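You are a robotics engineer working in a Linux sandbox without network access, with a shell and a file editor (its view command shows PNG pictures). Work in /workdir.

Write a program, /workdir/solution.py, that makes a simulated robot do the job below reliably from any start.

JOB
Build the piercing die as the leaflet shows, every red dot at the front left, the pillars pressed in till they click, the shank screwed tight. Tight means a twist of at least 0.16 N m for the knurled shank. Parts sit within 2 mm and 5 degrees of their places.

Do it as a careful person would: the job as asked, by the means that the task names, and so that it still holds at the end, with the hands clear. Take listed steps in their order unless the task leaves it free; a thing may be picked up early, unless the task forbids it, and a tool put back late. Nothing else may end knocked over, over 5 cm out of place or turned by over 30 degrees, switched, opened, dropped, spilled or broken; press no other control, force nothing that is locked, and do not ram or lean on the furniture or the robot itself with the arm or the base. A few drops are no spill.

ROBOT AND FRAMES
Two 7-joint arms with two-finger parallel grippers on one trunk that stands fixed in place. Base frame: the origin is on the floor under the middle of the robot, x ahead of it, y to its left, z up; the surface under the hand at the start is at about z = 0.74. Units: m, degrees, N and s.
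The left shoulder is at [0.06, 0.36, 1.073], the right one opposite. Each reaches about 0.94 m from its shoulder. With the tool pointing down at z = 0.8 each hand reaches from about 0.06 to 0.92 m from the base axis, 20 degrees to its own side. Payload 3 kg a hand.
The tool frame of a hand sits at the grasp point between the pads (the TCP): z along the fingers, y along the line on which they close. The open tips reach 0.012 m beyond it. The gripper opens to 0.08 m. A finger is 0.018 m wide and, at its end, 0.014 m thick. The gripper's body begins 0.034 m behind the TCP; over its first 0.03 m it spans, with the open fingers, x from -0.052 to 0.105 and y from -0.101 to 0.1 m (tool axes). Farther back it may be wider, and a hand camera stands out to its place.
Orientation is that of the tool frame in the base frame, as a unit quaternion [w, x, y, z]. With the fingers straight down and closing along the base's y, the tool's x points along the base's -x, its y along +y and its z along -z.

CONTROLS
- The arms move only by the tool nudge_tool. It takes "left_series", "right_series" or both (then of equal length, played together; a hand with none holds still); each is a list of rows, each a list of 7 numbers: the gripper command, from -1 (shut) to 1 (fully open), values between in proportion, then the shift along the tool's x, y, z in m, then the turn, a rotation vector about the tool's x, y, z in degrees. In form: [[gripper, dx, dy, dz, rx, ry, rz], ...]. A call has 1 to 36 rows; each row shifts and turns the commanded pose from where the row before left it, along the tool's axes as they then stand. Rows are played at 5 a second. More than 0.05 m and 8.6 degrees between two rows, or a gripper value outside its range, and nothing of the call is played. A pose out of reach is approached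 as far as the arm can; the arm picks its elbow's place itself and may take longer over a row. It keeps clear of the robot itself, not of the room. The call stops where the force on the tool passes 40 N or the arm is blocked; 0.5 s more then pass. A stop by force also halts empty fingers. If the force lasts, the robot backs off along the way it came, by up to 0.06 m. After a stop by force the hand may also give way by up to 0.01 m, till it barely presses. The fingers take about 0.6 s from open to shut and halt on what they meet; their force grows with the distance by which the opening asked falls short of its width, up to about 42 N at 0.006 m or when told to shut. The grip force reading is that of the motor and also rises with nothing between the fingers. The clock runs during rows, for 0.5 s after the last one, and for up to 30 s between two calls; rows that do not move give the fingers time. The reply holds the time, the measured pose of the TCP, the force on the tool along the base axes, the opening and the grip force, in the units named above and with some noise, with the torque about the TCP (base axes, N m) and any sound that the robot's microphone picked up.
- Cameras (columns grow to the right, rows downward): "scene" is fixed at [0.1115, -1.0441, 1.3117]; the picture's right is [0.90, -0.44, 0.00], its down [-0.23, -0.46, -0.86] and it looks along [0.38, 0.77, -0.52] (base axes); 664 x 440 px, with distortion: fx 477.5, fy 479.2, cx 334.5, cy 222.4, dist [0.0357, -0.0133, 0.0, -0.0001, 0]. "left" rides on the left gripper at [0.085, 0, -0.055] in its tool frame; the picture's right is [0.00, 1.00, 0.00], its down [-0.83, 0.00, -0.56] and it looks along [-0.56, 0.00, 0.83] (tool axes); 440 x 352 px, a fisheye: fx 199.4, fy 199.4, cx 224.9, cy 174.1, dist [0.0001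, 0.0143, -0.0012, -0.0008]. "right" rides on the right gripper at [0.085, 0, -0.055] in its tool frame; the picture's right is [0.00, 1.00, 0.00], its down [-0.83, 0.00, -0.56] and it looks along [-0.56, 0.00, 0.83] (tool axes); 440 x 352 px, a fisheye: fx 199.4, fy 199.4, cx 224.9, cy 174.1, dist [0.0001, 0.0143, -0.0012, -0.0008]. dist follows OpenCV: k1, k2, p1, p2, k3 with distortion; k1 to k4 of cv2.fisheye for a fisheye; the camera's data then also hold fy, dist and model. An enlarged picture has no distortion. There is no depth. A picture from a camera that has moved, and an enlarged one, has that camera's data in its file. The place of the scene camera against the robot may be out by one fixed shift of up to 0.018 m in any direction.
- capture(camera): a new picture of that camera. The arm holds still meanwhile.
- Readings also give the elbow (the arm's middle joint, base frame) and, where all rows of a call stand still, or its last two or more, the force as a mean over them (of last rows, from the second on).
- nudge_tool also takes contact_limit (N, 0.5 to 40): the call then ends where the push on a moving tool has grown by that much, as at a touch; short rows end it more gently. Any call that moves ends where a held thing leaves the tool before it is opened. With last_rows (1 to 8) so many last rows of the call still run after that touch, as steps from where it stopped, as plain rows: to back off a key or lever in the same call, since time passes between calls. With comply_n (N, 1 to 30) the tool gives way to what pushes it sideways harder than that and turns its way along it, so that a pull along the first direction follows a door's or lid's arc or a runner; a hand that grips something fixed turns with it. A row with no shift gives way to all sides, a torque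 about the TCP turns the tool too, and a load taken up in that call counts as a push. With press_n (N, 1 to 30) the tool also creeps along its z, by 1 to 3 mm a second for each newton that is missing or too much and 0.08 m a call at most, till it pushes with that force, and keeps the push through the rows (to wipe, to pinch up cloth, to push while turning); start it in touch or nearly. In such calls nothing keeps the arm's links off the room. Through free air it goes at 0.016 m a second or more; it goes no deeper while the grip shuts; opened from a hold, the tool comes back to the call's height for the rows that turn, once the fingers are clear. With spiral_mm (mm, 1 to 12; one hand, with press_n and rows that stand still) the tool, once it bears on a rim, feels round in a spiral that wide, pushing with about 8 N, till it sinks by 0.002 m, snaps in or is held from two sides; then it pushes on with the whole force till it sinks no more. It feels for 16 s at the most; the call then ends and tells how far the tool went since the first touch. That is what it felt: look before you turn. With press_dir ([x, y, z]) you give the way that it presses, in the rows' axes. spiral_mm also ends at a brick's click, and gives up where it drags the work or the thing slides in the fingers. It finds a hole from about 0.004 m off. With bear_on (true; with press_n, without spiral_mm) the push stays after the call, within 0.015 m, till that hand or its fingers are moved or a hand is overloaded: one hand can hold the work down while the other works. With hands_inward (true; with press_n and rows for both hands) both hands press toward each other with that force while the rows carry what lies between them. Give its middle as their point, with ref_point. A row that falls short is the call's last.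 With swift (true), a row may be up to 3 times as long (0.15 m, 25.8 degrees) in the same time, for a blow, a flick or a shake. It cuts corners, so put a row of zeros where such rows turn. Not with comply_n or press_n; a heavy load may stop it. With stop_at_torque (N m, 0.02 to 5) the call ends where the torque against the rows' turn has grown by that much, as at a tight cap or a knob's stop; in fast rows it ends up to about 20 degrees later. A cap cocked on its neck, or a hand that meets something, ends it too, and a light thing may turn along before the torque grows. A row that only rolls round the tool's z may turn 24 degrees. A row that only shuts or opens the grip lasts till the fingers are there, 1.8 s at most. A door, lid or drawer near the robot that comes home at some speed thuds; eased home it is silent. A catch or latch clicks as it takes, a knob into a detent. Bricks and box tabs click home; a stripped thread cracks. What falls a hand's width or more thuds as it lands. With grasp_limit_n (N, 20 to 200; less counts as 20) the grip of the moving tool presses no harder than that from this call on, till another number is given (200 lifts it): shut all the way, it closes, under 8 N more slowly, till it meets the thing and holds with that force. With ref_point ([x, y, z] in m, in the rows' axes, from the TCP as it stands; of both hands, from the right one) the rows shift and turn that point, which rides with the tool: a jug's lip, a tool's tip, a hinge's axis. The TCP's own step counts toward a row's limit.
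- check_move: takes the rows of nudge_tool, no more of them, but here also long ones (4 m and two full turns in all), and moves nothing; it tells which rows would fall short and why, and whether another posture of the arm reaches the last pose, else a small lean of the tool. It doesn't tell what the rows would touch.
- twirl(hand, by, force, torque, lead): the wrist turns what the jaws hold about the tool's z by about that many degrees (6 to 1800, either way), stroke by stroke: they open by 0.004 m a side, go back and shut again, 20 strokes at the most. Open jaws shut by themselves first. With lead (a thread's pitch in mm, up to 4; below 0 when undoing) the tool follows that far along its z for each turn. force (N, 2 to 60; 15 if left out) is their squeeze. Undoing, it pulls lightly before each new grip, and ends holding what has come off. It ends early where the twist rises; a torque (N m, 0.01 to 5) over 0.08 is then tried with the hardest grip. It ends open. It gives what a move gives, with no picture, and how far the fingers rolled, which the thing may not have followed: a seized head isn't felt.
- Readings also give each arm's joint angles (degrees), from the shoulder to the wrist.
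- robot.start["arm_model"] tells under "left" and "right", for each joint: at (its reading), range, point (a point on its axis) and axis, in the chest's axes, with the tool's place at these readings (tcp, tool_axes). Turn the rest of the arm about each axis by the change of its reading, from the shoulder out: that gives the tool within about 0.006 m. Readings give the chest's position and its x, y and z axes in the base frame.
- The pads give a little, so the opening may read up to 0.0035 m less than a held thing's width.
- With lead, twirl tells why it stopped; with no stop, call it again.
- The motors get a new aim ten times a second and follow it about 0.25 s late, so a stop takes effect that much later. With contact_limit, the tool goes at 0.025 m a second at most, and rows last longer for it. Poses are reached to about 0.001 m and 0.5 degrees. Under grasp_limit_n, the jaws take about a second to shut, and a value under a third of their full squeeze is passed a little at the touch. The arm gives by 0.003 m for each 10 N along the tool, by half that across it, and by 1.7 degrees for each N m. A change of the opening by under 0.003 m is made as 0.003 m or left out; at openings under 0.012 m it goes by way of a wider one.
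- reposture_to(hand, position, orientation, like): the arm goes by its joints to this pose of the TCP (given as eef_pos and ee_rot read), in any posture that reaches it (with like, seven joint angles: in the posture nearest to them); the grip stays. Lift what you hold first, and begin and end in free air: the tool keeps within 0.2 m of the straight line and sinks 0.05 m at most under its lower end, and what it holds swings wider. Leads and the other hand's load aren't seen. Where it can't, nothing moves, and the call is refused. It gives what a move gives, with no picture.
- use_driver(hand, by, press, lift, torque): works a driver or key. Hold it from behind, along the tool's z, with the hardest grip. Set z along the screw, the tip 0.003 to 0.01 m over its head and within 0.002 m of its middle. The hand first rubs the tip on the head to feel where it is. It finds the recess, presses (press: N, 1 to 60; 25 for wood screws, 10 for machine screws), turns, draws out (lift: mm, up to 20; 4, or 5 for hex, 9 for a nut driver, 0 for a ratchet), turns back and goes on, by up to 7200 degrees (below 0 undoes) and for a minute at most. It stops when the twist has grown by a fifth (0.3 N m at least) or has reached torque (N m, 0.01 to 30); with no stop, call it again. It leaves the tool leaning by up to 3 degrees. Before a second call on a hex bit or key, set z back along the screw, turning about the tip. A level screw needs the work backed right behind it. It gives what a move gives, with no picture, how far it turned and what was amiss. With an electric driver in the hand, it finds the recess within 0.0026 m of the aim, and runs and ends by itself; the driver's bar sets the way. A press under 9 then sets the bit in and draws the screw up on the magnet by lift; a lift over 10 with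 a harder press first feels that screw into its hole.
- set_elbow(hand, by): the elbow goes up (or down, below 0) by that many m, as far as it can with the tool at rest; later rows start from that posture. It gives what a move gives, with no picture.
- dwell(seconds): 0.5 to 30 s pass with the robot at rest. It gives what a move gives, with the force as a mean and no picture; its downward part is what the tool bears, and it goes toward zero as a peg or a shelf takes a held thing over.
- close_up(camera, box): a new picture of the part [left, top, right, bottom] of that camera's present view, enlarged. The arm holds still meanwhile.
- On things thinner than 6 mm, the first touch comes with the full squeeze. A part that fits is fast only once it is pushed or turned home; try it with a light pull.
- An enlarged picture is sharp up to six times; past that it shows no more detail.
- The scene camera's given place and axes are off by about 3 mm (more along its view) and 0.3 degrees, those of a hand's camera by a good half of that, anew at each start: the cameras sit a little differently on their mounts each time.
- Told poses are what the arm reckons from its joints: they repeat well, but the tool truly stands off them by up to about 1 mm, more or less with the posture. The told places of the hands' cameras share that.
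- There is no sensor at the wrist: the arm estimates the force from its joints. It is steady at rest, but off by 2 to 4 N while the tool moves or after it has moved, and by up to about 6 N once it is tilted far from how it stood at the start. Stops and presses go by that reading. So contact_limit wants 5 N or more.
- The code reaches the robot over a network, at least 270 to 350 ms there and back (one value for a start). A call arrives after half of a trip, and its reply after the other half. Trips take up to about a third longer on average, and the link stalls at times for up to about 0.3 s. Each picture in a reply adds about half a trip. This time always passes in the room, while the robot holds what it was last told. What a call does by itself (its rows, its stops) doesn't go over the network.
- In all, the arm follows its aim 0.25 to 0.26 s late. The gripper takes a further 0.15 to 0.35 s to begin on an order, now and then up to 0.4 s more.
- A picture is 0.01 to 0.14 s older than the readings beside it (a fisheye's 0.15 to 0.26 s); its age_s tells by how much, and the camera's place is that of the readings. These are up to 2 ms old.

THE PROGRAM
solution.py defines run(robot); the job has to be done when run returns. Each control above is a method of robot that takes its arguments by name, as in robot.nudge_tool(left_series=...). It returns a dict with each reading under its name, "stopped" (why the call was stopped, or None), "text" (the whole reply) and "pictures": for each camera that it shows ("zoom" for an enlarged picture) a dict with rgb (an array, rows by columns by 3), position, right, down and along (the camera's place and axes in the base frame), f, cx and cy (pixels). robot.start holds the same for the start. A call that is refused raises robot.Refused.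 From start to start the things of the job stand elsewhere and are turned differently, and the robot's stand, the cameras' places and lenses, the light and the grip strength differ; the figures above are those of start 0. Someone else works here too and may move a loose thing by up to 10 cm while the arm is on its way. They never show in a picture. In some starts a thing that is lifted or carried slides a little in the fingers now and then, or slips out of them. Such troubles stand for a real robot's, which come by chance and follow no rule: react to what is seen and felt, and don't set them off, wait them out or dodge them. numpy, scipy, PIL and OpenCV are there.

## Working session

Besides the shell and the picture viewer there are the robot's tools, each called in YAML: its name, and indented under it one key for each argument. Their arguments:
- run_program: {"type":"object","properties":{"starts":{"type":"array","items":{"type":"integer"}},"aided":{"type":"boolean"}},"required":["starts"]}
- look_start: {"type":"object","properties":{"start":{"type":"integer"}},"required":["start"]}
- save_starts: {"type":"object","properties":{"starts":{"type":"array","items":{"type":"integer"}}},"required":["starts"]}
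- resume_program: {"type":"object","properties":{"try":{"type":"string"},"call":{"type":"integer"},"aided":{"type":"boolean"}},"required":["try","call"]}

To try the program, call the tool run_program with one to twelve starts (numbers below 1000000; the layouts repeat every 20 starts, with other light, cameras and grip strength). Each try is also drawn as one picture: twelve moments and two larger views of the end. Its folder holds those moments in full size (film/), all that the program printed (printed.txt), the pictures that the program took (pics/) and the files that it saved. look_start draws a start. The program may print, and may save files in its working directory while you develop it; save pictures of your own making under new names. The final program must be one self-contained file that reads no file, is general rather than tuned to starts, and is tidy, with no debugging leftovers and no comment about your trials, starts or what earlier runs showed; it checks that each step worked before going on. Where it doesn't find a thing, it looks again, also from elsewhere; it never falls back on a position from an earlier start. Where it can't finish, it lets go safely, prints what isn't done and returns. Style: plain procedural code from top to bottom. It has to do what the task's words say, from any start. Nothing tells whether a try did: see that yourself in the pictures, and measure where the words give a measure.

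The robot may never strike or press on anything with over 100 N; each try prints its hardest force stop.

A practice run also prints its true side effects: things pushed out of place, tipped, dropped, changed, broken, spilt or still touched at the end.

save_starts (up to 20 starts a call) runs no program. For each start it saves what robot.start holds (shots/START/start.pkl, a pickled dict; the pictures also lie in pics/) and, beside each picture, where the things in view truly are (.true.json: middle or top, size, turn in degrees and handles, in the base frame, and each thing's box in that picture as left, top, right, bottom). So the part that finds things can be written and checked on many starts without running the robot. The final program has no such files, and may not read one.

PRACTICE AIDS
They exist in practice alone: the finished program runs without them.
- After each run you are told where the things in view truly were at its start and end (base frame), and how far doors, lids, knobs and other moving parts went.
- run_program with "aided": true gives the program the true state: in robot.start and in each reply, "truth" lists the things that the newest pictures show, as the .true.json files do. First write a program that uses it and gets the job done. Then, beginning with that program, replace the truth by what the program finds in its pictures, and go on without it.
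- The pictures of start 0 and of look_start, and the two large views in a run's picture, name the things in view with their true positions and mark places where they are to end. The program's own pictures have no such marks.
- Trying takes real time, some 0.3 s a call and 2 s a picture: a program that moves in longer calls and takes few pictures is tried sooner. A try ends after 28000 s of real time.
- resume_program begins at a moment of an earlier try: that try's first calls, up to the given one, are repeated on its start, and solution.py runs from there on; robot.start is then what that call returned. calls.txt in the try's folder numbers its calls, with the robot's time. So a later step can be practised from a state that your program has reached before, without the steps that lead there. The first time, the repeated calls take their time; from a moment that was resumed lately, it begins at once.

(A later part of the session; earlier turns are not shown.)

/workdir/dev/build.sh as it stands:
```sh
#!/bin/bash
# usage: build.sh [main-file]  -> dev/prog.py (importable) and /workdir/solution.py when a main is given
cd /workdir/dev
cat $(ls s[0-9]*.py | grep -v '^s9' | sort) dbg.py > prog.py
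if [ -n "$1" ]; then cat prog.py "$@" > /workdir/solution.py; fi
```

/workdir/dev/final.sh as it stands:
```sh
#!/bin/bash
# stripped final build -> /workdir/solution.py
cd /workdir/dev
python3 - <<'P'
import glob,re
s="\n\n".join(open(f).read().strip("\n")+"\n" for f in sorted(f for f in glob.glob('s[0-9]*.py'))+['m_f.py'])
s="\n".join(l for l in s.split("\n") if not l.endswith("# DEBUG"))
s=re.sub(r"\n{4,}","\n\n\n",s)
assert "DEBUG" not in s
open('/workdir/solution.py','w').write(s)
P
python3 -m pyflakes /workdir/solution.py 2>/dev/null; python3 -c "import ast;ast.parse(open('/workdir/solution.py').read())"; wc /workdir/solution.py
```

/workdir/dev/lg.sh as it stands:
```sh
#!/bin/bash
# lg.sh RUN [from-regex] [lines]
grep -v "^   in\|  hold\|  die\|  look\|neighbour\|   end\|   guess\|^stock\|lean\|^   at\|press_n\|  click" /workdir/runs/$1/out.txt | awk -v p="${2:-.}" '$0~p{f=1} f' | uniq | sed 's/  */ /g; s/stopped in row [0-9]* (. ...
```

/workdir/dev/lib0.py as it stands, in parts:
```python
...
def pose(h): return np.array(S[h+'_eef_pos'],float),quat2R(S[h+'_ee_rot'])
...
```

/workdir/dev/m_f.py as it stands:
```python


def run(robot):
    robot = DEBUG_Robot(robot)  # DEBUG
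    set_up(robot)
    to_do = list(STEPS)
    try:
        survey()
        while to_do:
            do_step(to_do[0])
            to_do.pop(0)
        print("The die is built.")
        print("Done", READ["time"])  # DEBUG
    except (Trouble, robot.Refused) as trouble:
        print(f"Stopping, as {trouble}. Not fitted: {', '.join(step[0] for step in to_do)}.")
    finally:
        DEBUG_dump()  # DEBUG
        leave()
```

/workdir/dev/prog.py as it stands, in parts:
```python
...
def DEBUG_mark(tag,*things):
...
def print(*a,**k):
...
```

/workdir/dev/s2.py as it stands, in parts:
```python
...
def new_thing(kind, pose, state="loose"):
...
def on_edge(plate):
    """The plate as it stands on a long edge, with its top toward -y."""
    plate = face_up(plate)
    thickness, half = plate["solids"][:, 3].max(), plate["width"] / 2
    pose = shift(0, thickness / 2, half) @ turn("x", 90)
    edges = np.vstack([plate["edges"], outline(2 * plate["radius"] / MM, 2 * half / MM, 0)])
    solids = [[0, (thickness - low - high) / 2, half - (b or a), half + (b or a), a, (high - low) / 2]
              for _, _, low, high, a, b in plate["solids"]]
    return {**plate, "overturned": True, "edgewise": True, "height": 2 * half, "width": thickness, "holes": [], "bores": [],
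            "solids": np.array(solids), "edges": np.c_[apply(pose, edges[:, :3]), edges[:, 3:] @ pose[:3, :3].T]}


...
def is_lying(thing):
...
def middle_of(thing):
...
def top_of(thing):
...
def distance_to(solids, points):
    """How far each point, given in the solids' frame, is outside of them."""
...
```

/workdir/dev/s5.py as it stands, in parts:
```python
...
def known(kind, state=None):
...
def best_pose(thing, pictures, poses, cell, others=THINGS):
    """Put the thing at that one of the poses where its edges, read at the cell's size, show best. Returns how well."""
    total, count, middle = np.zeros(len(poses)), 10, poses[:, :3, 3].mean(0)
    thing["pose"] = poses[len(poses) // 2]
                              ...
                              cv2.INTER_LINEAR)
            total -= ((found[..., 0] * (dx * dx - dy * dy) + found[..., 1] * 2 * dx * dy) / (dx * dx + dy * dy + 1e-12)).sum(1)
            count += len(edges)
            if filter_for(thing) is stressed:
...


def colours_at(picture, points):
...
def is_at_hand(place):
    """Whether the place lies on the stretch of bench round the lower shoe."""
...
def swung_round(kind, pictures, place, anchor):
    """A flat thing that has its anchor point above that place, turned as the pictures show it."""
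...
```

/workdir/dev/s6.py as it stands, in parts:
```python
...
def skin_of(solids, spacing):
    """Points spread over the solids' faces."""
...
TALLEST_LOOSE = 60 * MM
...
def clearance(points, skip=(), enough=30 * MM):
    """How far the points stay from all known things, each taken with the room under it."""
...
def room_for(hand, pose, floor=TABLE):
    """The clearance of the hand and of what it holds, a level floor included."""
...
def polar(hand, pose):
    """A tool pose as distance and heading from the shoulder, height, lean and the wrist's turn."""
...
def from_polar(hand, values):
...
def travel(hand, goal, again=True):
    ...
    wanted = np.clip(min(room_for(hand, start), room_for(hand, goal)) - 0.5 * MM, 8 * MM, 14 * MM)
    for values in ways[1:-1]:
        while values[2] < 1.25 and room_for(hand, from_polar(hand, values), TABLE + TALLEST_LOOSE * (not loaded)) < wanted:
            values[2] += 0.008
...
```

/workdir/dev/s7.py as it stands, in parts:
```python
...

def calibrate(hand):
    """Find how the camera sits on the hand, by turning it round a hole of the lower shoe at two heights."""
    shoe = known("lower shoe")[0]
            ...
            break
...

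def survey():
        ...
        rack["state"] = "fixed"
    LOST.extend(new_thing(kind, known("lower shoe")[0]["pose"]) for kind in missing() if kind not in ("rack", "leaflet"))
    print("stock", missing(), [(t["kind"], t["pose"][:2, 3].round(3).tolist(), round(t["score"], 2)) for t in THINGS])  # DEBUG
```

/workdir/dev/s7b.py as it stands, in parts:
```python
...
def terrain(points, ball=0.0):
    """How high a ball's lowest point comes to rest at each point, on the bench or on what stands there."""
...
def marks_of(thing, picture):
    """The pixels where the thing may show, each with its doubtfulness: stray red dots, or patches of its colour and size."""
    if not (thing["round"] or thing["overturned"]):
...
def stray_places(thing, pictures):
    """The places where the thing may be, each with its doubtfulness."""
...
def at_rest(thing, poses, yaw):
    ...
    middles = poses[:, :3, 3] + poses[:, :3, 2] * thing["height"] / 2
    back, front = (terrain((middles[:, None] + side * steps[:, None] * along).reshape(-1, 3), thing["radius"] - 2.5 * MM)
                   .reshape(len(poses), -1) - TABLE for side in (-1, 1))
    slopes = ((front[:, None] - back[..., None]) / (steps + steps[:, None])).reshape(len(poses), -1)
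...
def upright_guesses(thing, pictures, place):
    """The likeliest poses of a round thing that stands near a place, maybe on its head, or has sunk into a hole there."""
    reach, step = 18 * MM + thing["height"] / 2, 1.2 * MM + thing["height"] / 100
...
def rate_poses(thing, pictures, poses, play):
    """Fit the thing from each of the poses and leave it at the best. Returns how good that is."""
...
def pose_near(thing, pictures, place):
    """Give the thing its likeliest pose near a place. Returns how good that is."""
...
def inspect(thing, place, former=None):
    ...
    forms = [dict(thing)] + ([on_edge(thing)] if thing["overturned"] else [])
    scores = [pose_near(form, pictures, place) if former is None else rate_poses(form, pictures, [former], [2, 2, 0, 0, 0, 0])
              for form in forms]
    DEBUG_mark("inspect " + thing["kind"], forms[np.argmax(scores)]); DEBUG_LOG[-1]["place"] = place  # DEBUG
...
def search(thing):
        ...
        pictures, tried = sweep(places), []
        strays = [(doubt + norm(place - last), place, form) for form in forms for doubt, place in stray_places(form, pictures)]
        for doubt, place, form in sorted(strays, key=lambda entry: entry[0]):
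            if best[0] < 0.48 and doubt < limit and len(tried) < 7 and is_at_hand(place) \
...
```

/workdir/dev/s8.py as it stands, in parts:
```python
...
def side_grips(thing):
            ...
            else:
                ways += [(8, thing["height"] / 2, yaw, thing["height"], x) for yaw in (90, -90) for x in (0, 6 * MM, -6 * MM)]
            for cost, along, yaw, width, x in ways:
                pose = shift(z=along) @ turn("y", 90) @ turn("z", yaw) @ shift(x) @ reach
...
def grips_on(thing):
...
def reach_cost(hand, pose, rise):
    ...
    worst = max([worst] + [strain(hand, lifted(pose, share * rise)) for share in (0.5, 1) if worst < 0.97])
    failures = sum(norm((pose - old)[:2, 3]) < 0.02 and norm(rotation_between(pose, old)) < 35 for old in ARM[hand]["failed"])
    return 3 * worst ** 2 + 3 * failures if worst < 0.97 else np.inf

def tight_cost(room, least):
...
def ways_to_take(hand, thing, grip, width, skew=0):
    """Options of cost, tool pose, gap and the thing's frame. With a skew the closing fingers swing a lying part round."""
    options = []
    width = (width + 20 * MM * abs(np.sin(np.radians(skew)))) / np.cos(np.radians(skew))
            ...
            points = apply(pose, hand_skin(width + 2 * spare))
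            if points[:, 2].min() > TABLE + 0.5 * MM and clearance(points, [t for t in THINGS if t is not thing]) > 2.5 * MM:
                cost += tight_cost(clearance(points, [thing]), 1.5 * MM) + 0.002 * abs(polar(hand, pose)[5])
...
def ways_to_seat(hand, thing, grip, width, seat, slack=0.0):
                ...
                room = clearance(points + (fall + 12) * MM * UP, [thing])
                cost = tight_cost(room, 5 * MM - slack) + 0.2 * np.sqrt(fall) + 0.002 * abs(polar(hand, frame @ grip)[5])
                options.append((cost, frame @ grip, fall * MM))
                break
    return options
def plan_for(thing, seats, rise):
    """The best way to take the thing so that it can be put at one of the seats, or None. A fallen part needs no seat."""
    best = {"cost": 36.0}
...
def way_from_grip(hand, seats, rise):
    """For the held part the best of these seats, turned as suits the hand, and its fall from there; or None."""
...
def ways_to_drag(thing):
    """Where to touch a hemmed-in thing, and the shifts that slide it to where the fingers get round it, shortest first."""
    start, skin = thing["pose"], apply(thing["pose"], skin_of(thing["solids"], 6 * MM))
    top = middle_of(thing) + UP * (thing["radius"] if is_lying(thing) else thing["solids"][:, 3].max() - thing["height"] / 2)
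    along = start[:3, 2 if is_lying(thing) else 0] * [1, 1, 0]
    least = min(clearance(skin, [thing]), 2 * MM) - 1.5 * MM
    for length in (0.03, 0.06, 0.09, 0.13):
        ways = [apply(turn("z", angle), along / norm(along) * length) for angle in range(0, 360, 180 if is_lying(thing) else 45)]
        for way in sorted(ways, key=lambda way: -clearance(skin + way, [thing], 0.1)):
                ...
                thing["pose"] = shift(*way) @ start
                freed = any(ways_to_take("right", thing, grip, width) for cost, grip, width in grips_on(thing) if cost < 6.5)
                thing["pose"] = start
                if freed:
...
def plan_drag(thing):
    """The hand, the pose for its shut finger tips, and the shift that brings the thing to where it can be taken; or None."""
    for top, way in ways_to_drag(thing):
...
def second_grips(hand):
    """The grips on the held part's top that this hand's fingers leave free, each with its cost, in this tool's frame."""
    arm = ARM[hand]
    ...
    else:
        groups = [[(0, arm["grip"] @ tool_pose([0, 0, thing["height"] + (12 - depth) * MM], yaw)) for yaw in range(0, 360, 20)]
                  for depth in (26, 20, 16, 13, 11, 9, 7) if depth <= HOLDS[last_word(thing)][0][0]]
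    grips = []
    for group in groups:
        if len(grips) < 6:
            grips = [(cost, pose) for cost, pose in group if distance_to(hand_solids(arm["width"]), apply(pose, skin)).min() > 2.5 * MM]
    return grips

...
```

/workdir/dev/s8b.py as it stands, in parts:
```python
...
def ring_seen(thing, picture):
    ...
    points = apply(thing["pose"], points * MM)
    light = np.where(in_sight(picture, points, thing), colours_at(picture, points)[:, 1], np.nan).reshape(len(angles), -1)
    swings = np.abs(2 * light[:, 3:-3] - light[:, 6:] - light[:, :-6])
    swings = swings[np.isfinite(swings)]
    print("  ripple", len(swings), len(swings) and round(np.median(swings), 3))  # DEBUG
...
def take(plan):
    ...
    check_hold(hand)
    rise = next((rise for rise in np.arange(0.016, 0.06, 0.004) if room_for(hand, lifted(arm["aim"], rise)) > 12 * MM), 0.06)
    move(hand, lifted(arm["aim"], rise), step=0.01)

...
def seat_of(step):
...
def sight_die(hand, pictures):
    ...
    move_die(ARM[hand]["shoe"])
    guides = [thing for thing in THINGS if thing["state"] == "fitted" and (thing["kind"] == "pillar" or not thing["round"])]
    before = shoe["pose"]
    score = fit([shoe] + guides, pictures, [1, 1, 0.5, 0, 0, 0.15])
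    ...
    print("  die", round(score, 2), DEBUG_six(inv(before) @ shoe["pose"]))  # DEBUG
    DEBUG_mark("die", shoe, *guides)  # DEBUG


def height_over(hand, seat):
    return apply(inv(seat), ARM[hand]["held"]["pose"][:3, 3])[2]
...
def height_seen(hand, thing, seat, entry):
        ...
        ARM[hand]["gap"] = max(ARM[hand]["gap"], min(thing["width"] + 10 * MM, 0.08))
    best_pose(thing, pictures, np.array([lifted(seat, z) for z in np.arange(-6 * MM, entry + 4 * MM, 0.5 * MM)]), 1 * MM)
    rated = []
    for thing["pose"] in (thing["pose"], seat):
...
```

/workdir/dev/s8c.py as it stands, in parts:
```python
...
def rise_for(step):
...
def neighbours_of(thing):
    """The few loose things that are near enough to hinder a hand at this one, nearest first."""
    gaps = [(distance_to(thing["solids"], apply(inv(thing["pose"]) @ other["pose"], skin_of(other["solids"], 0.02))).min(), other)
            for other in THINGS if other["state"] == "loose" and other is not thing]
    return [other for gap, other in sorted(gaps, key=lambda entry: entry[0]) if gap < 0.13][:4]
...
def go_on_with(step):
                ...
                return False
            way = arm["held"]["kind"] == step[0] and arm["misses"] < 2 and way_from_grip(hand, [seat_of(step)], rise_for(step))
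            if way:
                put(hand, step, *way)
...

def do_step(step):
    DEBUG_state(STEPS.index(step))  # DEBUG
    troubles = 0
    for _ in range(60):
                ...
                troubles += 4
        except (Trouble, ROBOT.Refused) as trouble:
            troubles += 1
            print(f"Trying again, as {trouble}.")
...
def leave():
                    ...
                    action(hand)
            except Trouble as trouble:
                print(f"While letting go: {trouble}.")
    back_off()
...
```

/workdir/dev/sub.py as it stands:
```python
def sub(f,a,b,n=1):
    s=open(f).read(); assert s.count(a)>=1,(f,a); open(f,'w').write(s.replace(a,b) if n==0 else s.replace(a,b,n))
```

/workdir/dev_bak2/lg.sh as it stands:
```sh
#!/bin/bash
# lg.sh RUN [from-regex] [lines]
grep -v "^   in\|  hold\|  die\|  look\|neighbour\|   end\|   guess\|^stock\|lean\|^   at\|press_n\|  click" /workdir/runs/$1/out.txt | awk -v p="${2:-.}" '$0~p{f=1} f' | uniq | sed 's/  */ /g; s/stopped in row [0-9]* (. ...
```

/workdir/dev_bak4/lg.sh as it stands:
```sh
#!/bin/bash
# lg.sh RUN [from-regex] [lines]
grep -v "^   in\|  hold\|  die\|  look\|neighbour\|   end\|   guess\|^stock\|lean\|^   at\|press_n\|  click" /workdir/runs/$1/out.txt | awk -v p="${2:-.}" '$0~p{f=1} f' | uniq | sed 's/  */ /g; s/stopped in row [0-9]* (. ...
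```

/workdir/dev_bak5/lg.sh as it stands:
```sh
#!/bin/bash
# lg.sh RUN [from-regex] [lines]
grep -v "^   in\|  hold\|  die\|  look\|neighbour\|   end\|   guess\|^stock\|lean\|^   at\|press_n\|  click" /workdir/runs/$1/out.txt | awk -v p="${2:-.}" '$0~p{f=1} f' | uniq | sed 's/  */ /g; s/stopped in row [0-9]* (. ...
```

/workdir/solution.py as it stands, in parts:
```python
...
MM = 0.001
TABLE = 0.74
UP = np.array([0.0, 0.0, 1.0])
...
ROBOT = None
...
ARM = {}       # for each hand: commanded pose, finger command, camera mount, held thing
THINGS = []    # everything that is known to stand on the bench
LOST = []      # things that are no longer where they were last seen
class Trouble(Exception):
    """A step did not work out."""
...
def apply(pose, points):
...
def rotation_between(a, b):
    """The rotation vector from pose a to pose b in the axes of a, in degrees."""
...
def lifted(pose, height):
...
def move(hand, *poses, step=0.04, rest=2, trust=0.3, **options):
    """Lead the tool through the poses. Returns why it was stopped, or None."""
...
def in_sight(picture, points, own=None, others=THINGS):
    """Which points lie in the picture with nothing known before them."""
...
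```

```bash
cd /workdir/dev; cat s3b.py s4.py; sed -n 146,300p s5.py
```

```text
# ---------------------------------------------------------------- reach

def forward(hand, joints):
    """The tool's pose, and a point on each joint's axis with that axis, for these joint angles."""
    arm = ARM[hand]
    rotation, offset = np.eye(3), np.zeros(3)
    points, axes = [], []
    for point, axis, angle in zip(arm["points"], arm["axes"], np.radians(joints - arm["at"])):
        points.append(rotation @ point + offset)
        axes.append(rotation @ axis)
        rotation = rotation @ cv2.Rodrigues(axis * angle)[0]
        offset = points[-1] - rotation @ point
    pose = shift(*offset)
    pose[:3, :3] = rotation
    return pose @ arm["tool"], np.array(points), np.array(axes)


def heading(hand, pose):
    away = pose[:3, 3] - ARM[hand]["points"][0]
    return float(np.degrees(np.arctan2(away[1], away[0])))


def unwound_yaw(hand, pose):
    """The pose's yaw, on that full turn which the wrist can take."""
    middle = heading(hand, pose) - 45 * SIDE[hand]
    return middle + wrap(yaw_of(pose) - middle)


def posture(hand, pose):
    """Elbow-up joint angles that reach the pose, or None."""
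    arm = ARM[hand]
    swing = -SIDE[hand] * heading(hand, pose)
    rest = np.array([swing, 15, 0, 110, 0, 55, swing + SIDE[hand] * unwound_yaw(hand, pose)])
    joints = rest.copy()
    for i in range(30):
        tool, points, axes = forward(hand, joints)
        miss = np.r_[pose[:3, 3] - tool[:3, 3], 0.3 * cv2.Rodrigues(pose[:3, :3] @ tool[:3, :3].T)[0].ravel()]
        if i > 3 and norm(miss) < 0.5 * MM:
            return joints
        jacobian = np.r_[np.cross(axes, tool[:3, 3] - points).T, 0.3 * axes.T]
        solver = jacobian.T @ inv(jacobian @ jacobian.T + 1e-4 * np.eye(6))
        pull = np.radians(rest - joints) * [0, 0, 0.3, 0, 0, 0, 0] * (i < 4)
        step = np.degrees(solver @ (miss - jacobian @ pull) + pull)
        joints = np.clip(joints + step / max(1, np.abs(step).max() / 25), *arm["range"].T)
    return None


def strain(hand, pose):
    """0 for a pose in easy reach, up to 1 near a limit or the other arm, more for one that the arm should not take."""
    bulk = apply(pose, [[0, 0, -0.207], [0, 0.1, -0.08], [0, -0.1, -0.08], [0.1, 0, -0.07]])
    crowding = (0.2 - min(norm((bulk - ARM[OTHER[hand]]["points"][0])[:, :2], axis=1) - [0.1, 0, 0, 0])) / 0.063
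    wrist = bulk[0] - ARM[hand]["points"][0]
    along = wrist @ pose[:3, 2]
    stretch = np.hypot(along, norm(wrist - along * pose[:3, 2]) - 0.088)
    joints = posture(hand, pose) if stretch < 0.713 else None
    if joints is None:
        return 9.0
    room = np.minimum(joints - ARM[hand]["range"][:, 0], ARM[hand]["range"][:, 1] - joints)
    return float(max(0, crowding, (stretch - 0.66) / 0.053, (25 - room.min()) / 20))


# ---------------------------------------------------------------- fitting shapes to pictures

def through_bores(thing, eye, points):
    """Which points the eye sees through a hole in the plate; all in the plate's frame."""
    clear = np.zeros(len(points), bool)
    rays = (points - eye) / np.minimum(points[:, 2:] - eye[2], -1e-6)
    ends = [eye + rays * (np.maximum(z, points[:, 2:]) - eye[2]) for z in (0, thing["height"])]
    for x, y, radius in thing.get("bores", []):
        clear |= np.all([norm(end[:, :2] / MM - [x, y], axis=1) < radius - 1.6 for end in ends], axis=0)
    return clear


def in_sight(picture, points, own=None, others=THINGS):
    """Which points lie in the picture with nothing known before them."""
    pixels = project(picture, points)
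    seen = (pixels > 3).all(1) & (pixels < np.array(picture["rgb"].shape[1::-1]) - 4).all(1)
    if not seen.any():
        return seen
    eye, middle = picture["pose"][:3, 3], points[seen].mean(0)
    ray, spread = middle - eye, norm(points[seen] - middle, axis=1).max()
    hand = {"pose": picture["tool"], "solids": hand_solids(picture["width"])[:8]}
    screens = [(hand, 0 if own and own["state"] == "held" else MM, 0)]
    for thing in others:
        away = thing["pose"][:3, 3] - eye
        aside = norm(away - ray * np.clip(away @ ray / (ray @ ray), 0, 1))
        if thing is not own and aside < spread + thing["radius"] + thing["height"]:
            screens.append((thing, 0.5 * MM, 0.3 * MM))
    if own is not None:
        screens.append((own, -0.7 * MM, 5 * MM if "coils" in own else 1.2 * MM))
    for thing, grow, trim in screens:
        if seen.any():
            back = inv(thing["pose"])
            own_eye, own_points = apply(back, eye), apply(back, points[seen])
            hidden = blocked(thing["solids"], own_eye, own_points, grow, trim)
            if "bores" in thing and thing["state"] == "held" and thing is not own:
                hidden &= ~through_bores(thing, own_eye, own_points)
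            seen[seen] = ~hidden
    return seen


def showing(pictures, point, reach):
    """The pictures that may show something within this reach of the point."""
    chosen = []
    for picture in pictures:
        depth = apply(inv(picture["pose"]), point)[2]
        half = np.array(picture["rgb"].shape[1::-1]) / 2
        if depth > 0.01 and (np.abs(project(picture, point) - half) < half + reach * picture["f"] / depth).all():
            chosen.append(picture)
    return chosen


def edges_in(picture, thing, others=THINGS):
    """The thing's edge points that the picture should show, in the thing's frame."""
    edges = [thing["edges"]]
    if thing["round"]:
        eye = apply(inv(thing["pose"]), picture["pose"][:3, 3])
        if "coils" in thing:
            aside = np.cross(thing["coils"][:, 3:], thing["coils"][:, :3] - eye)
            aside = np.c_[2.4 * MM * aside / norm(aside, axis=1, keepdims=True), 0 * aside]
            edges = [thing["coils"] + aside, thing["coils"] - aside]
        for _, _, low, high, radius, _ in thing["solids"] / MM:
            if np.hypot(*eye[:2]) > 1.3 * radius * MM:
                for side in (-1, 1):
                    angle = np.arctan2(eye[1], eye[0]) + side * np.arccos(radius * MM / np.hypot(*eye[:2]))
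                    x, y = radius * np.cos(angle), radius * np.sin(angle)
                    edges.append(line((x, y, low + 2), (x, y, high - 3), 2.5))
    edges = np.vstack(edges)
    return edges[in_sight(picture, apply(thing["pose"], edges[:, :3]), thing, others)]


def smooth(picture):
    if "smooth" not in picture:
        picture["smooth"] = cv2.GaussianBlur(16 * np.sqrt(picture["rgb"].astype(np.float32) + 8), (0, 0), 0.7)
    return picture["smooth"]


def hues(picture):
    """The picture's colours against the bench's."""
    return np.log(smooth(picture) / ARM[picture["hand"]]["bench"])


def stressed(picture):
    """The picture with its hues stressed, and its shadows and highlights subdued."""
    if "stressed" not in picture:
        light = hues(picture).mean(2, keepdims=True)
        picture["stressed"] = cv2.GaussianBlur(500 * (hues(picture) - light), (0, 0), 0.8) + 50 * light
    return picture["stressed"]


def filter_for(thing):
    return stressed if is_lying(thing) and thing["state"] != "held" else smooth


def pixels_and_normals(picture, pose, edges):
    pixels = project(picture, apply(pose, edges[:, :3]))
    along = project(picture, apply(pose, edges[:, :3] + 0.1 * MM * edges[:, 3:])) - pixels
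    along /= norm(along, axis=1, keepdims=True) + 1e-12
    return pixels, along[:, ::-1] * [1, -1]


def nearest_edges(image, pixels, normals, blur):
    """For each pixel, how far along its normal the likeliest edge lies, and how much that counts."""
    steps = np.arange(-int(3 * blur) - 2.5, int(3 * blur) + 2.6, 0.5)
    profile = 0
    for aside in (-1.5, 0, 1.5):
        places = (pixels + aside * normals[:, ::-1] * [-1, 1])[:, None] + steps[:, None] * normals[:, None]
        profile = profile + cv2.remap(image, places.astype(np.float32), None, cv2.INTER_CUBIC,
                                      borderMode=cv2.BORDER_REPLICATE) / 3
    slope = norm(profile[:, 2:] - profile[:, :-2], axis=2)
    before, peak, after = slope[:, :-2], slope[:, 1:-1], slope[:, 2:]
    offsets = steps[2:-2] + 0.25 * (before - after) / np.minimum(before - 2 * peak + after, -1e-6)
    strength = np.where((peak >= before) & (peak > after) & (peak > 2), peak / (peak + 8), 0)
    weights = strength * np.exp(-0.5 * np.minimum(np.abs(offsets) / blur, 9) ** 2)
    best = weights.argmax(1)[:, None]
    return np.take_along_axis(offsets, best, 1)[:, 0], np.take_along_axis(weights, best, 1)[:, 0]


def leverage(frame, points, forces):
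    """How the misfits change with a small shift and turn of the frame that carries the points."""
    forces = forces @ frame[:3, :3]
    return np.c_[forces, np.cross(apply(inv(frame), points), forces)]


def fit(things, pictures, play, pivot=None, reach=1.0 * MM, mount_play=None):
    """Move the things as one till their edges lie on those in the pictures. Returns how well they do, 0 to 1.

    play tells how far they may shift (mm) and turn (degrees) along the axes of the pivot. With mount_play
    the camera's seat on the hand is fitted too.
    """
    pairs = [(picture, thing) for thing in things
             for picture in showing(pictures, top_of(thing), thing["radius"] + thing["height"] / 2)]
    pivot = things[0]["pose"] if pivot is None else pivot
    units = np.tile(np.r_[[MM] * 3, [np.radians(1)] * 3], 2)
    play = np.r_[play, np.zeros(6) if mount_play is None else mount_play] * units
    moved, score = np.zeros(12), 0.0
    for count, share in enumerate((1, 0.7, 0.5, 0.35, 0.25, 0.15, 0.1, 0, 0, 0)):
        if count in (0, 4):
            shown = [edges_in(picture, thing) for picture, thing in pairs]
        matrix, target, counted = np.eye(12), -moved, []
        for (picture, thing), edges in zip(pairs, shown):
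            if len(edges) < 6:
                continue
            points = apply(thing["pose"], edges[:, :3])
            seen = apply(inv(picture["pose"]), points)
            scale = picture["f"] / seen[:, 2].mean()
            pixels, normals = pixels_and_normals(picture, thing["pose"], edges)
            blur = max(max(share * reach, 0.15 * MM) * scale, 0.9)
            offsets, weights = nearest_edges(filter_for(thing)(picture), pixels, normals, blur)
            forces = np.c_[normals, -(normals * seen[:, :2]).sum(1) / seen[:, 2]] * picture["f"] / seen[:, 2:]
            forces = forces @ picture["pose"][:3, :3].T
            rates = np.c_[leverage(pivot, points, forces), -leverage(picture["pose"], points, forces)] * play
            trust = weights / (1 + (0.3 * MM * scale) ** 2)
            matrix += rates.T @ (rates * trust[:, None])
            target += rates.T @ (trust * offsets)
            counted.append(weights)
        if not counted:
            return 0.0
        step = np.linalg.solve(matrix, target)
        moved += step
        change = pivot @ twist((step * play)[:6]) @ inv(pivot)
        pivot = change @ pivot
        for thing in things:
            thing["pose"] = change @ thing["pose"]
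        if mount_play is not None:
            for picture in pictures:
                picture["pose"] = picture["pose"] @ twist((step * play)[6:])
        score = float(np.concatenate(counted).mean())
    return score




def has_its_colour(thing, pictures):
    points = apply(thing["pose"], thing["face"])
    samples = []
    for picture in showing(pictures, top_of(thing), thing["radius"]):
        seen = points[in_sight(picture, points, thing)]
        if len(seen):
            depths = (0, 6, 12, 18) if thing["colour"] in ("brass", "yellow") else (0,)
            samples += [colours_at(picture, seen - depth * MM * thing["pose"][:3, 2]) for depth in depths]
    if not samples:
        return False
    red, green, blue = np.vstack(samples).T
    tint, light, warmth = np.median(blue - red), np.median(green), np.percentile(red - green, 75)
    thing["DEBUG_colour"] = np.round([tint, light, warmth], 3)  # DEBUG
    low, high = TINTS[thing["colour"]]
    return low < tint < high and {"blue": True, "steel": light > -0.13, "black": light < 0.02,
                                  "brass": warmth > 0.05, "yellow": warmth <= 0.05}[thing["colour"]]


def red_dots(picture):
    red, green, blue = np.moveaxis(hues(picture), 2, 0)
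    _, _, stats, middles = cv2.connectedComponentsWithStats(((red - green > 0.1) & (blue - green > 0.03)).astype(np.uint8))
    return [middle for (_, _, w, h, area), middle in zip(stats[1:], middles[1:])
            if area > 20 and area > 0.55 * w * h and 0.4 < w / h < 2.5]


def is_free(point, but=""):
    """Whether no known thing, but for those of one kind, takes up this point."""
    return all(distance_to(thing["solids"], apply(inv(thing["pose"]), [point]))[0] > 2 * MM
               for thing in THINGS if thing["kind"] != but)


def is_at_hand(place):
    """Whether the place lies on the stretch of bench round the lower shoe."""
    dx, dy = place[:2] - known("lower shoe")[0]["pose"][:2, 3]
    return -0.28 < dx < 0.42 and abs(dy) < 0.72


def from_the_edge(points):
    """How far the points keep inside the stretch of bench where a thing may be put."""
    dx, dy = (points[:, :2] - known("lower shoe")[0]["pose"][:2, 3]).T
    return min(dx.min() + 0.22, 0.61 - np.abs(dy).max())


def swung_round(kind, pictures, place, anchor):
    """A flat thing that has its anchor point above that place, turned as the pictures show it."""
    thing = new_thing(kind, np.eye(4))
    poses = [standing(*place[:2], yaw) @ shift(-anchor[0], -anchor[1]) for yaw in np.arange(0, 360, 1.2)]
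    best_pose(thing, pictures, np.array(poses), 2.5 * MM)
    return thing


def guesses(family, pictures):
    """Lists of things that might be there, one list for each place."""
    if SHAPES[family[0]]["round"]:
        places, top = [], IN_RACK.get(family[0], SHAPES[family[0]]["height"])
        for kind in filter(missing().count, family):
            rings = ring_places(pictures, norm(SHAPES[kind]["edges"][0, :2]) + 0.3 * MM, TABLE + top - 0.5 * MM)
            rings = [place for place in rings if is_at_hand(place)
                     and is_free(np.r_[place[:2], TABLE + 4 * MM], "rack" * (kind in IN_RACK))
                     and not (kind == "dowel" and is_free(np.r_[place[:2], TABLE + 20 * MM], "leaflet"))]
            places += [place for place in rings[:8] if all(norm(place - old) > 3 * MM for old in places)]
        return [[new_thing(kind, standing(*place[:2], z=TABLE + IN_RACK.get(kind, SHAPES[kind]["height"])
                                          - SHAPES[kind]["height"])) for kind in family] for place in places]
    if family == ("rack",):
        return [[swung_round("rack", pictures, top_of(thing), (75 * MM, 0))] for thing in known("shank") + known("pillar")]
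    lists, places = [], []
    for picture in pictures:
        for pixel in red_dots(picture):
            place = onto_plane(picture, pixel, TABLE + 16 * MM)[0]
            if is_free(np.r_[place[:2], TABLE + 4 * MM]) and all(norm(place - old) > 15 * MM for old in places):
                places.append(place)
                lists.append([swung_round(kind, pictures, onto_plane(picture, pixel, TABLE + SHAPES[kind]["height"])[0],
                                          SHAPES[kind]["dot"]) for kind in family if kind in missing()])
    return lists


def grid_poses(pose, reach, step):
    steps = np.arange(-round(reach / step), round(reach / step) + 1) * step
    poses = np.tile(pose, (len(steps) ** 2, 1, 1))
    poses[:, :2, 3] += np.dstack(np.meshgrid(steps, steps)).reshape(-1, 2)
    return poses


def has_room(thing):
    if thing["kind"] == "rack":
        return is_free(apply(thing["pose"], [0, 18 * MM, 20 * MM]))
    return is_free(apply(thing["pose"], [0, 0, 0.85 * thing["height"]]))


def take_stock(pictures, wanted=None):
    """Add the missing things that the pictures show, sharing out the names so that they fit best on the whole."""
    for family in FAMILIES:
        if not set(family) & set(missing()) & set(wanted or SHAPES):
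            continue
        found = []
        for things in guesses(family, pictures):
            things = [thing for thing in things if thing["kind"] == "rack" or has_its_colour(thing, pictures)]
            for thing in things:
                thing["score"] = fit([thing], pictures, [3, 3, 0, 0, 0, 1.5], reach=3 * MM)
            found += [sorted(things, key=lambda thing: -thing["score"])] * bool(things)
        found.sort(key=lambda things: -things[0]["score"])
        found = [things for i, things in enumerate(found)
                 if all(norm(top_of(things[0]) - top_of(better[0])) > 8 * MM for better in found[:i])]
        while True:
            names = [kind for kind in missing() if kind in family]
            table = [[next((thing for thing in things if thing["kind"] == name and thing["score"] > 0.25), None)
                      for name in names] for things in found if has_room(things[0])]
            scores = np.array([[thing["score"] if thing else 0 for thing in row] for row in table])
            if not scores.any():
                break
            row, column = max(zip(*linear_sum_assignment(-scores)), key=lambda pair: scores[pair])
            found = [things for things in found if not any(thing is table[row][column] for thing in things)]
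            THINGS.append(table[row][column])


def find_leaflet(pictures, cell=3 * MM):
    """Add the leaflet, found by its foot: a straight pale edge of known length behind the lower shoe."""
    corner, size = known("lower shoe")[0]["pose"][:2, 3] + [0.03, -0.51], np.array([130, 340])
    pale, views = np.zeros((2, *size[::-1]), np.float32)
    for picture in pictures:
        red, _, blue = np.moveaxis(hues(picture), 2, 0)
        pale += from_above(picture, np.float32(blue - red > 0.08) - 0.5, corner, size, cell, TABLE)
        views += from_above(picture, blank(picture), corner, size, cell, TABLE)
    pale /= views + 0.3
    spot = (np.arange(-85, 86) + 1j * np.arange(-85, 86)[:, None]) * cell / MM
    best = (0.0, None)
    for yaw in np.arange(-36, 36.1, 1.0):
        turned = spot * np.exp(-1j * np.radians(yaw))
        board = (np.abs(turned.real - 10) < 10) & (np.abs(turned.imag) < 210)
        border = (np.abs(turned.real) < 20) & (np.abs(turned.imag) < 240) & ~board
        answer = cv2.filter2D(pale, -1, board / board.sum() - border / border.sum(), borderType=cv2.BORDER_CONSTANT)
        row, column = np.unravel_index(answer.argmax(), answer.shape)
        best = max(best, (answer.max(), (*(corner + cell * np.array([column, row])), yaw)), key=lambda entry: entry[0])
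    if best[0] > 0.4:
        THINGS.append(new_thing("leaflet", standing(*best[1]) @ turn("y", 30), "fixed"))
        THINGS[-1]["score"] = best[0]  # DEBUG
```

```bash
cd /workdir/dev; ./lg.sh 040_start514 "dragged" 70 | sed -n 13,50p
```

```text
 search small punch 0.66 [ 720.44 -532.97 743.01 104.1 27.23 -116.08] 
drag small punch right [ 696.17 -546.6 766.04 -173.87 46.59 0. ] [0.0262 0.0147 0. ] 2054.3
 2094.0 right {'contact_limit': 7} err [-0.3 -0.7 4.5] [ 0.1 -0.4 0. ] F [-1.5, 0.6, 2.0] w 0.0 q [ -38 50 24 97 -29 40 -150]  F changed by as much as
 dragged [-0.8 -2.8 10.2] [27.8 14.1 5.8]
 inspect [ 699. -544. 748.] [0.66] 2116.3
 search small punch 0.66 [ 728.18 -528.04 743.01 103.58 27.94 -115.5 ] 
take shank right cost 0.1 grip [ 0. 0. 36.] pitch -0 yaw -15 gap 48 t=2116 pic 34
set down shank [ 514.02 -619.7 740. 0. -0. -30. ] 2142.9
take small punch right cost 16.1 grip [-11.7 0. 28. ] pitch 60 yaw 30 gap 16 t=2156 pic 39
set down small punch [ 499.24 82.07 743.01 106.62 23.66 -118.89] 2173.2
 2196.6 right {'contact_limit': 7} err [-0.4 -0.3 1.3] [-0.2 -0.1 0.3] F [-1.4, -0.4, -0.6] w 0.0087 q [29 58 18 78 -4 80 21]  F changed by as much as
take small punch right cost 0.3 grip [-8.8 0. 28. ] pitch -90 yaw -155 gap 28 t=2200 pic 43
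hand over right [ 524.02 70. 820. -100.84 100.84 41.77] [ -0. 0. 55. 177.27 31.26 -0. ] 2221.4
 reposture left [ 15. -6. -1. 136. 60. 54. -95.] [ 13. -6. 1. 136. 60. 55. -94.] [-1.13 -0.05 0.18 0.03 0.21 -0.01] 2232.1 None
 reposture right [-39. -30. 0. 144. 0. 66. -39.] [-37. -30. -1. 144. -1. 66. -38.] [ 0.89 0.36 -0.26 0.23 -0.11 -0.23] 2256.4 None
put ('small punch', -24, 0, 58, 104) left -40 0.004 2256.4 48
 after small punch 0.55 [0.69 0.19 0.29]
take medium punch right cost 0.9 grip [ 0. 0. 50.] pitch -0 yaw 30 gap 36 t=2297 pic 54
 reposture left [-39. -30. -0. 144. -0. 66. -39.] [-37. -30. -1. 144. -1. 66. -38.] [-0.11 -0.36 -0.07 -0.23 -0.11 0.34] 2309.7 None
put ('medium punch', 0, 0, 58, 104) right 90 0.01 2326.1 57
 after medium punch 0.66 [ 0.34 0.06 -0.51]
take large punch right cost 0.9 grip [ 0. 0. 50.] pitch -0 yaw -15 gap 38 t=2364 pic 63
 size [0.12, 0.24, 0.89]
 size [0.13, 0.22, 0.77]
put ('large punch', 25, 0, 58, 104) right 90 0.008 2386.8 67
 after large punch 0.65 [-0.58 0.06 -0.26]
take upper shoe right cost 1.2 grip [ 0. 0. 20.] pitch -0 yaw 79 gap 72 t=2428 pic 73
 reposture right [-39. -30. 0. 144. 0. 66. -39.] [-37. -30. -1. 144. -1. 66. -38.] [ 1.12 0.38 0.1 0.11 0.23 -0.11] 2436.2 None
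 dot [ True True] [ 0.31 -0.21]
put ('upper shoe', 0, 0, 104, 136) right 90 0.0 2451.3 76
 after upper shoe 0.63 [0.56 0.02 0.33]
take shank right cost 0.0 grip [ 0. 0. 36.] pitch -0 yaw -30 gap 48 t=2490 pic 82
put ('shank', 0, 0, 125.5, 137) right 15 0.0 2507.2 85
 twirl : 0.0 | fingers rolled: 1000.0 | strokes: 7 [ 624.17 -139.86 905.38] [-1.4 0. -0.2]
 twirl : 0.0 | fingers rolled: 419.0 | strokes: 5 | stopped: the twist at the wrist rose to the torque asked for [ 624.37 -139.86 904.58] [-1.6 0.3 -0
 after shank 0.48 [ 0.05 -0.21 -0.07]
Done 2651.5
```

```bash
cd /workdir/dev; python3 - <<'E'
from sub import sub
sub('s2.py','''    return {**plate, "overturned": True, "edgewise": True, "height": 2 * half, "width": thickness, "holes": [], "bores": [],
            "solids": np.array(solids), "edges": np.c_[apply(pose, edges[:, :3]), edges[:, 3:] @ pose[:3, :3].T]}''',
'''    return {**plate, "overturned": True, "edgewise": True, "height": 2 * half, "width": thickness,
            "holes": [], "bores": [], "solids": np.array(solids),
            "edges": np.c_[apply(pose, edges[:, :3]), edges[:, 3:] @ pose[:3, :3].T]}''')
sub('s5.py','''            total -= ((found[..., 0] * (dx * dx - dy * dy) + found[..., 1] * 2 * dx * dy) / (dx * dx + dy * dy + 1e-12)).sum(1)
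''','''            across = found[..., 0] * (dx * dx - dy * dy) + found[..., 1] * 2 * dx * dy
            total -= (across / (dx * dx + dy * dy + 1e-12)).sum(1)
''')
sub('s5.py','(((red - green > 0.1) & (blue - green > 0.03)).astype(np.uint8))','(np.uint8((red - green > 0.1) & (blue - green > 0.03)))')
sub('s5.py','''        return [[swung_round("rack", pictures, top_of(thing), (75 * MM, 0))] for thing in known("shank") + known("pillar")]''',
'''        return [[swung_round("rack", pictures, top_of(thing), (75 * MM, 0))]
                for thing in known("shank") + known("pillar")]''')
sub('s6.py','''    for values in ways[1:-1]:
        while values[2] < 1.25 and room_for(hand, from_polar(hand, values), TABLE + TALLEST_LOOSE * (not loaded)) < wanted:''',
'''    floor = TABLE if loaded else TABLE + TALLEST_LOOSE
    for values in ways[1:-1]:
        while values[2] < 1.25 and room_for(hand, from_polar(hand, values), floor) < wanted:''')
sub('s7.py','''    LOST.extend(new_thing(kind, known("lower shoe")[0]["pose"]) for kind in missing() if kind not in ("rack", "leaflet"))''',
'''    LOST.extend(new_thing(kind, known("lower shoe")[0]["pose"])
                for kind in missing() if kind not in ("rack", "leaflet"))''')
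sub('s7b.py','"""The pixels where the thing may show, each with its doubtfulness: stray red dots, or patches of its colour and size."""','"""The pixels where the thing may show, each with its doubtfulness: stray red dots, or patches of its colour."""')
sub('s7b.py','''    back, front = (terrain((middles[:, None] + side * steps[:, None] * along).reshape(-1, 3), thing["radius"] - 2.5 * MM)
                   .reshape(len(poses), -1) - TABLE for side in (-1, 1))''','''    ball = thing["radius"] - 2.5 * MM
    back, front = (terrain((middles[:, None] + side * steps[:, None] * along).reshape(-1, 3), ball)
                   .reshape(len(poses), -1) - TABLE for side in (-1, 1))''')
sub('s7b.py','"""The likeliest poses of a round thing that stands near a place, maybe on its head, or has sunk into a hole there."""','"""The likeliest poses of a round thing that stands near a place, maybe on its head or sunk into a hole."""')
sub('s7b.py','''    scores = [pose_near(form, pictures, place) if former is None else rate_poses(form, pictures, [former], [2, 2, 0, 0, 0, 0])
              for form in forms]''','''    scores = [pose_near(form, pictures, place) if former is None
              else rate_poses(form, pictures, [former], [2, 2, 0, 0, 0, 0]) for form in forms]''')
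sub('s7b.py','''        strays = [(doubt + norm(place - last), place, form) for form in forms for doubt, place in stray_places(form, pictures)]''',
'''        strays = [(doubt + norm(place - last), place, form)
                  for form in forms for doubt, place in stray_places(form, pictures)]''')
sub('s7b.py','''            if best[0] < 0.48 and doubt < limit and len(tried) < 7 and is_at_hand(place) \\
                    and all(norm(place - old) > 0.02 for old in tried):''','''            is_new = all(norm(place - old) > 0.02 for old in tried)
            if best[0] < 0.48 and doubt < limit and len(tried) < 7 and is_new and is_at_hand(place):''')
sub('s8.py','''thing["height"], x) for yaw in (90, -90) for x in (0, 6 * MM, -6 * MM)]''','''thing["height"], x)
                         for yaw in (90, -90) for x in (0, 6 * MM, -6 * MM)]''')
sub('s8.py','''norm(rotation_between(pose, old)) < 35 for old in ARM[hand]["failed"])''','''norm(rotation_between(pose, old)) < 35
                   for old in ARM[hand]["failed"])''')
sub('s8.py','''"""Options of cost, tool pose, gap and the thing's frame. With a skew the closing fingers swing a lying part round."""
    options = []''','''"""Options of cost, tool pose, gap and the thing's frame. With a skew the fingers swing a lying part round."""
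    options, others = [], [other for other in THINGS if other is not thing]''')
sub('s8.py','clearance(points, [t for t in THINGS if t is not thing]) > 2.5 * MM','clearance(points, skip=others) > 2.5 * MM')
sub('s8.py','''                cost = tight_cost(room, 5 * MM - slack) + 0.2 * np.sqrt(fall) + 0.002 * abs(polar(hand, frame @ grip)[5])
''','''                cost = tight_cost(room, 5 * MM - slack) + 0.2 * np.sqrt(fall)
                cost += 0.002 * abs(polar(hand, frame @ grip)[5])
''')
sub('s8.py','"""The best way to take the thing so that it can be put at one of the seats, or None. A fallen part needs no seat."""','"""The best way to take the thing so that it can be put at one of the seats, or None. A fallen part needs none."""')
sub('s8.py','"""Where to touch a hemmed-in thing, and the shifts that slide it to where the fingers get round it, shortest first."""','"""Where to touch a hemmed-in thing, and the shifts that slide it to where it can be gripped, shortest first."""')
sub('s8.py','''    top = middle_of(thing) + UP * (thing["radius"] if is_lying(thing) else thing["solids"][:, 3].max() - thing["height"] / 2)
''','''    over_middle = thing["radius"] if is_lying(thing) else thing["solids"][:, 3].max() - thing["height"] / 2
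    top, angles = middle_of(thing) + UP * over_middle, range(0, 360, 180 if is_lying(thing) else 45)
''')
sub('s8.py','for angle in range(0, 360, 180 if is_lying(thing) else 45)]','for angle in angles]')
sub('s8.py','''freed = any(ways_to_take("right", thing, grip, width) for cost, grip, width in grips_on(thing) if cost < 6.5)''','''freed = any(ways_to_take("right", thing, grip, width)
                            for cost, grip, width in grips_on(thing) if cost < 6.5)''')
sub('s8.py','"""The hand, the pose for its shut finger tips, and the shift that brings the thing to where it can be taken; or None."""','"""The hand, the pose for its shut finger tips and the shift that frees the thing; or None."""')
sub('s8.py','''"""The grips on the held part's top that this hand's fingers leave free, each with its cost, in this tool's frame."""''','''"""The grips on the held part's top that this hand's fingers leave free, with their costs, in its tool frame."""''')
sub('s8.py','''(12 - depth) * MM], yaw)) for yaw in range(0, 360, 20)]
''','''(12 - depth) * MM], yaw))
                   for yaw in range(0, 360, 20)]
''')
sub('s8.py','''            grips = [(cost, pose) for cost, pose in group if distance_to(''','''            grips = [(cost, pose) for cost, pose in group
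                     if distance_to(''')
sub('s8b.py','''    light = np.where(in_sight(picture, points, thing), colours_at(picture, points)[:, 1], np.nan).reshape(len(angles), -1)
''','''    light = np.where(in_sight(picture, points, thing), colours_at(picture, points)[:, 1], np.nan)
    light = light.reshape(len(angles), -1)
''')
sub('s8b.py','''    rise = next((rise for rise in np.arange(0.016, 0.06, 0.004) if room_for(hand, lifted(arm["aim"], rise)) > 12 * MM), 0.06)
    move(hand, lifted(arm["aim"], rise), step=0.01)''','''    rises = (rise for rise in np.arange(0.016, 0.06, 0.004) if room_for(hand, lifted(arm["aim"], rise)) > 12 * MM)
    move(hand, lifted(arm["aim"], next(rises, 0.06)), step=0.01)''')
sub('s8b.py','''    guides = [thing for thing in THINGS if thing["state"] == "fitted" and (thing''','''    guides = [thing for thing in THINGS
              if thing["state"] == "fitted" and (thing''')
sub('s8b.py','''    best_pose(thing, pictures, np.array([lifted(seat, z) for z in np.arange(-6 * MM, entry + 4 * MM, 0.5 * MM)]), 1 * MM)
''','''    poses = np.array([lifted(seat, z) for z in np.arange(-6 * MM, entry + 4 * MM, 0.5 * MM)])
    best_pose(thing, pictures, poses, 1 * MM)
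''')
sub('s8c.py','''    gaps = [(distance_to(thing["solids"], apply(inv(thing["pose"]) @ other["pose"], skin_of(other["solids"], 0.02))).min(), other)
''','''    back = inv(thing["pose"])
    gaps = [(distance_to(thing["solids"], apply(back @ other["pose"], skin_of(other["solids"], 0.02))).min(), other)
''')
sub('s8c.py','''            way = arm["held"]["kind"] == step[0] and arm["misses"] < 2 and way_from_grip(hand, [seat_of(step)], rise_for(step))
''','''            is_due = arm["held"]["kind"] == step[0] and arm["misses"] < 2
            way = is_due and way_from_grip(hand, [seat_of(step)], rise_for(step))
''')
sub('s8c.py','''            except Trouble as trouble:
                print(f"While letting go: {trouble}.")''','''            except (Trouble, ROBOT.Refused) as trouble:
                print(f"While letting go: {trouble}.")''')
sub('s8c.py','''        except Trouble as trouble:
            print(f"While withdrawing''','''        except (Trouble, ROBOT.Refused) as trouble:
            print(f"While withdrawing''')
sub('s8c.py','''def do_step(step):
''','''def do_step(step):
    """Go on with a step till it is done, trying again after a trouble. Raises if it can't be done."""
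''')
sub('m_f.py','''def run(robot):
''','''def run(robot):
    """Build the die, or as much of it as can be built, and leave the hands clear."""
''')
E
./final.sh; awk 'length>120{print FNR": "length": "$0}' ../solution.py
python3 - <<'E'
import ast,re,builtins
s=open('/workdir/solution.py').read(); t=ast.parse(s)
top=set()
for n in t.body:
    if isinstance(n,(ast.FunctionDef,ast.ClassDef)): top.add(n.name)
    elif isinstance(n,ast.Assign):
        for x in n.targets:
            if isinstance(x,ast.Name): top.add(x.id)
    elif isinstance(n,(ast.Import,ast.ImportFrom)):
        for a in n.names: top.add(a.asname or a.name)
print('unused top:',[n for n in top if len(re.findall(r'\b'+n+r'\b',s))<2])
for f in t.body:
    if isinstance(f,ast.FunctionDef):
        st={n.id for n in ast.walk(f) if isinstance(n,ast.Name) and isinstance(n.ctx,ast.Store)}|{a.arg for n in ast.walk(f) if isinstance(n,ast.arguments) for a in n.args+([n.vararg] if n.vararg else [])+([n.kwarg] if n.kwarg else [])}|{n.name for n in ast.walk(f) if isinstance(n,ast.ExceptHandler)}
        ld={n.id for n in ast.walk(f) if isinstance(n,ast.Name) and isinstance(n.ctx,ast.Load)}
        if st-ld-{'_','ROBOT'}: print(f.name,'unused',st-ld-{'_'})
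        und=ld-st-top-set(dir(builtins))
        if und: print(f.name,'undefined',und)
        sh=st&top-{'ROBOT'}
        if sh: print(f.name,'shadows',sh)
E
grep -n "print(" ../solution.py
```

```text
  2332  14481 111866 /workdir/solution.py
unused top: ['run']
move undefined {'step', 'rest'}
sight_die unused {'score'}
put unused {None}
1090:        print(f"The {hand} arm keeps its posture: {refusal}")
1110:        print(f"Looking from elsewhere, as {trouble}.")
1718:        print(f"What was taken for the {thing['kind']} is the {kind}.")
2297:            print(f"Trying again, as {trouble}.")
2310:                print(f"While letting go: {trouble}.")
2316:            print(f"While withdrawing: {trouble}.")
2328:        print("The die is built.")
2330:        print(f"Stopping, as {trouble}. Not fitted: {', '.join(step[0] for step in to_do)}.")
```

```bash
cd /workdir/dev; cat ../runs/0{27,28,36}_*/out.txt | grep " lean " | awk '{print $1,$3,$5}' | sort -k3 -n | head -8; cat ../runs/0{27,28,36}_*/out.txt | grep "^  die " | awk '{print $2}' | sort -n | head -8 | tr '\n' ' '
```

```text
right 0 0.42
left 0 0.46
left 0 0.46
right 0 0.46
left 0 0.47
left 0 0.49
left 0 0.5
left 10 0.5
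0.38 0.4 0.41 0.41 0.41 0.41 0.41 0.42 
```

```bash
cd /workdir/dev; python3 - <<'E'
from sub import sub
sub('s7.py','''        calibrate(hand)
''','''        if not any(calibrate(hand) > 0.2 for _ in range(3)):
            raise Trouble(f"the {hand} camera does not show the lower shoe clearly")
''')
sub('s7.py','''"""Find how the camera sits on the hand, by turning it round a hole of the lower shoe at two heights."""''','''"""Find how the camera sits on the hand, by turning it round a hole of the lower shoe. Returns how well it fits."""''')
sub('s8b.py','''    DEBUG_mark("die", shoe, *guides)  # DEBUG
''','''    DEBUG_mark("die", shoe, *guides)  # DEBUG
    if score < 0.15:
        raise Trouble("the die does not show clearly")
''')
E
./final.sh; awk 'length>120{print FNR": "length": "$0}' ../solution.py; ./build.sh m_f.py
```

```text
  2335  14513 112075 /workdir/solution.py
```

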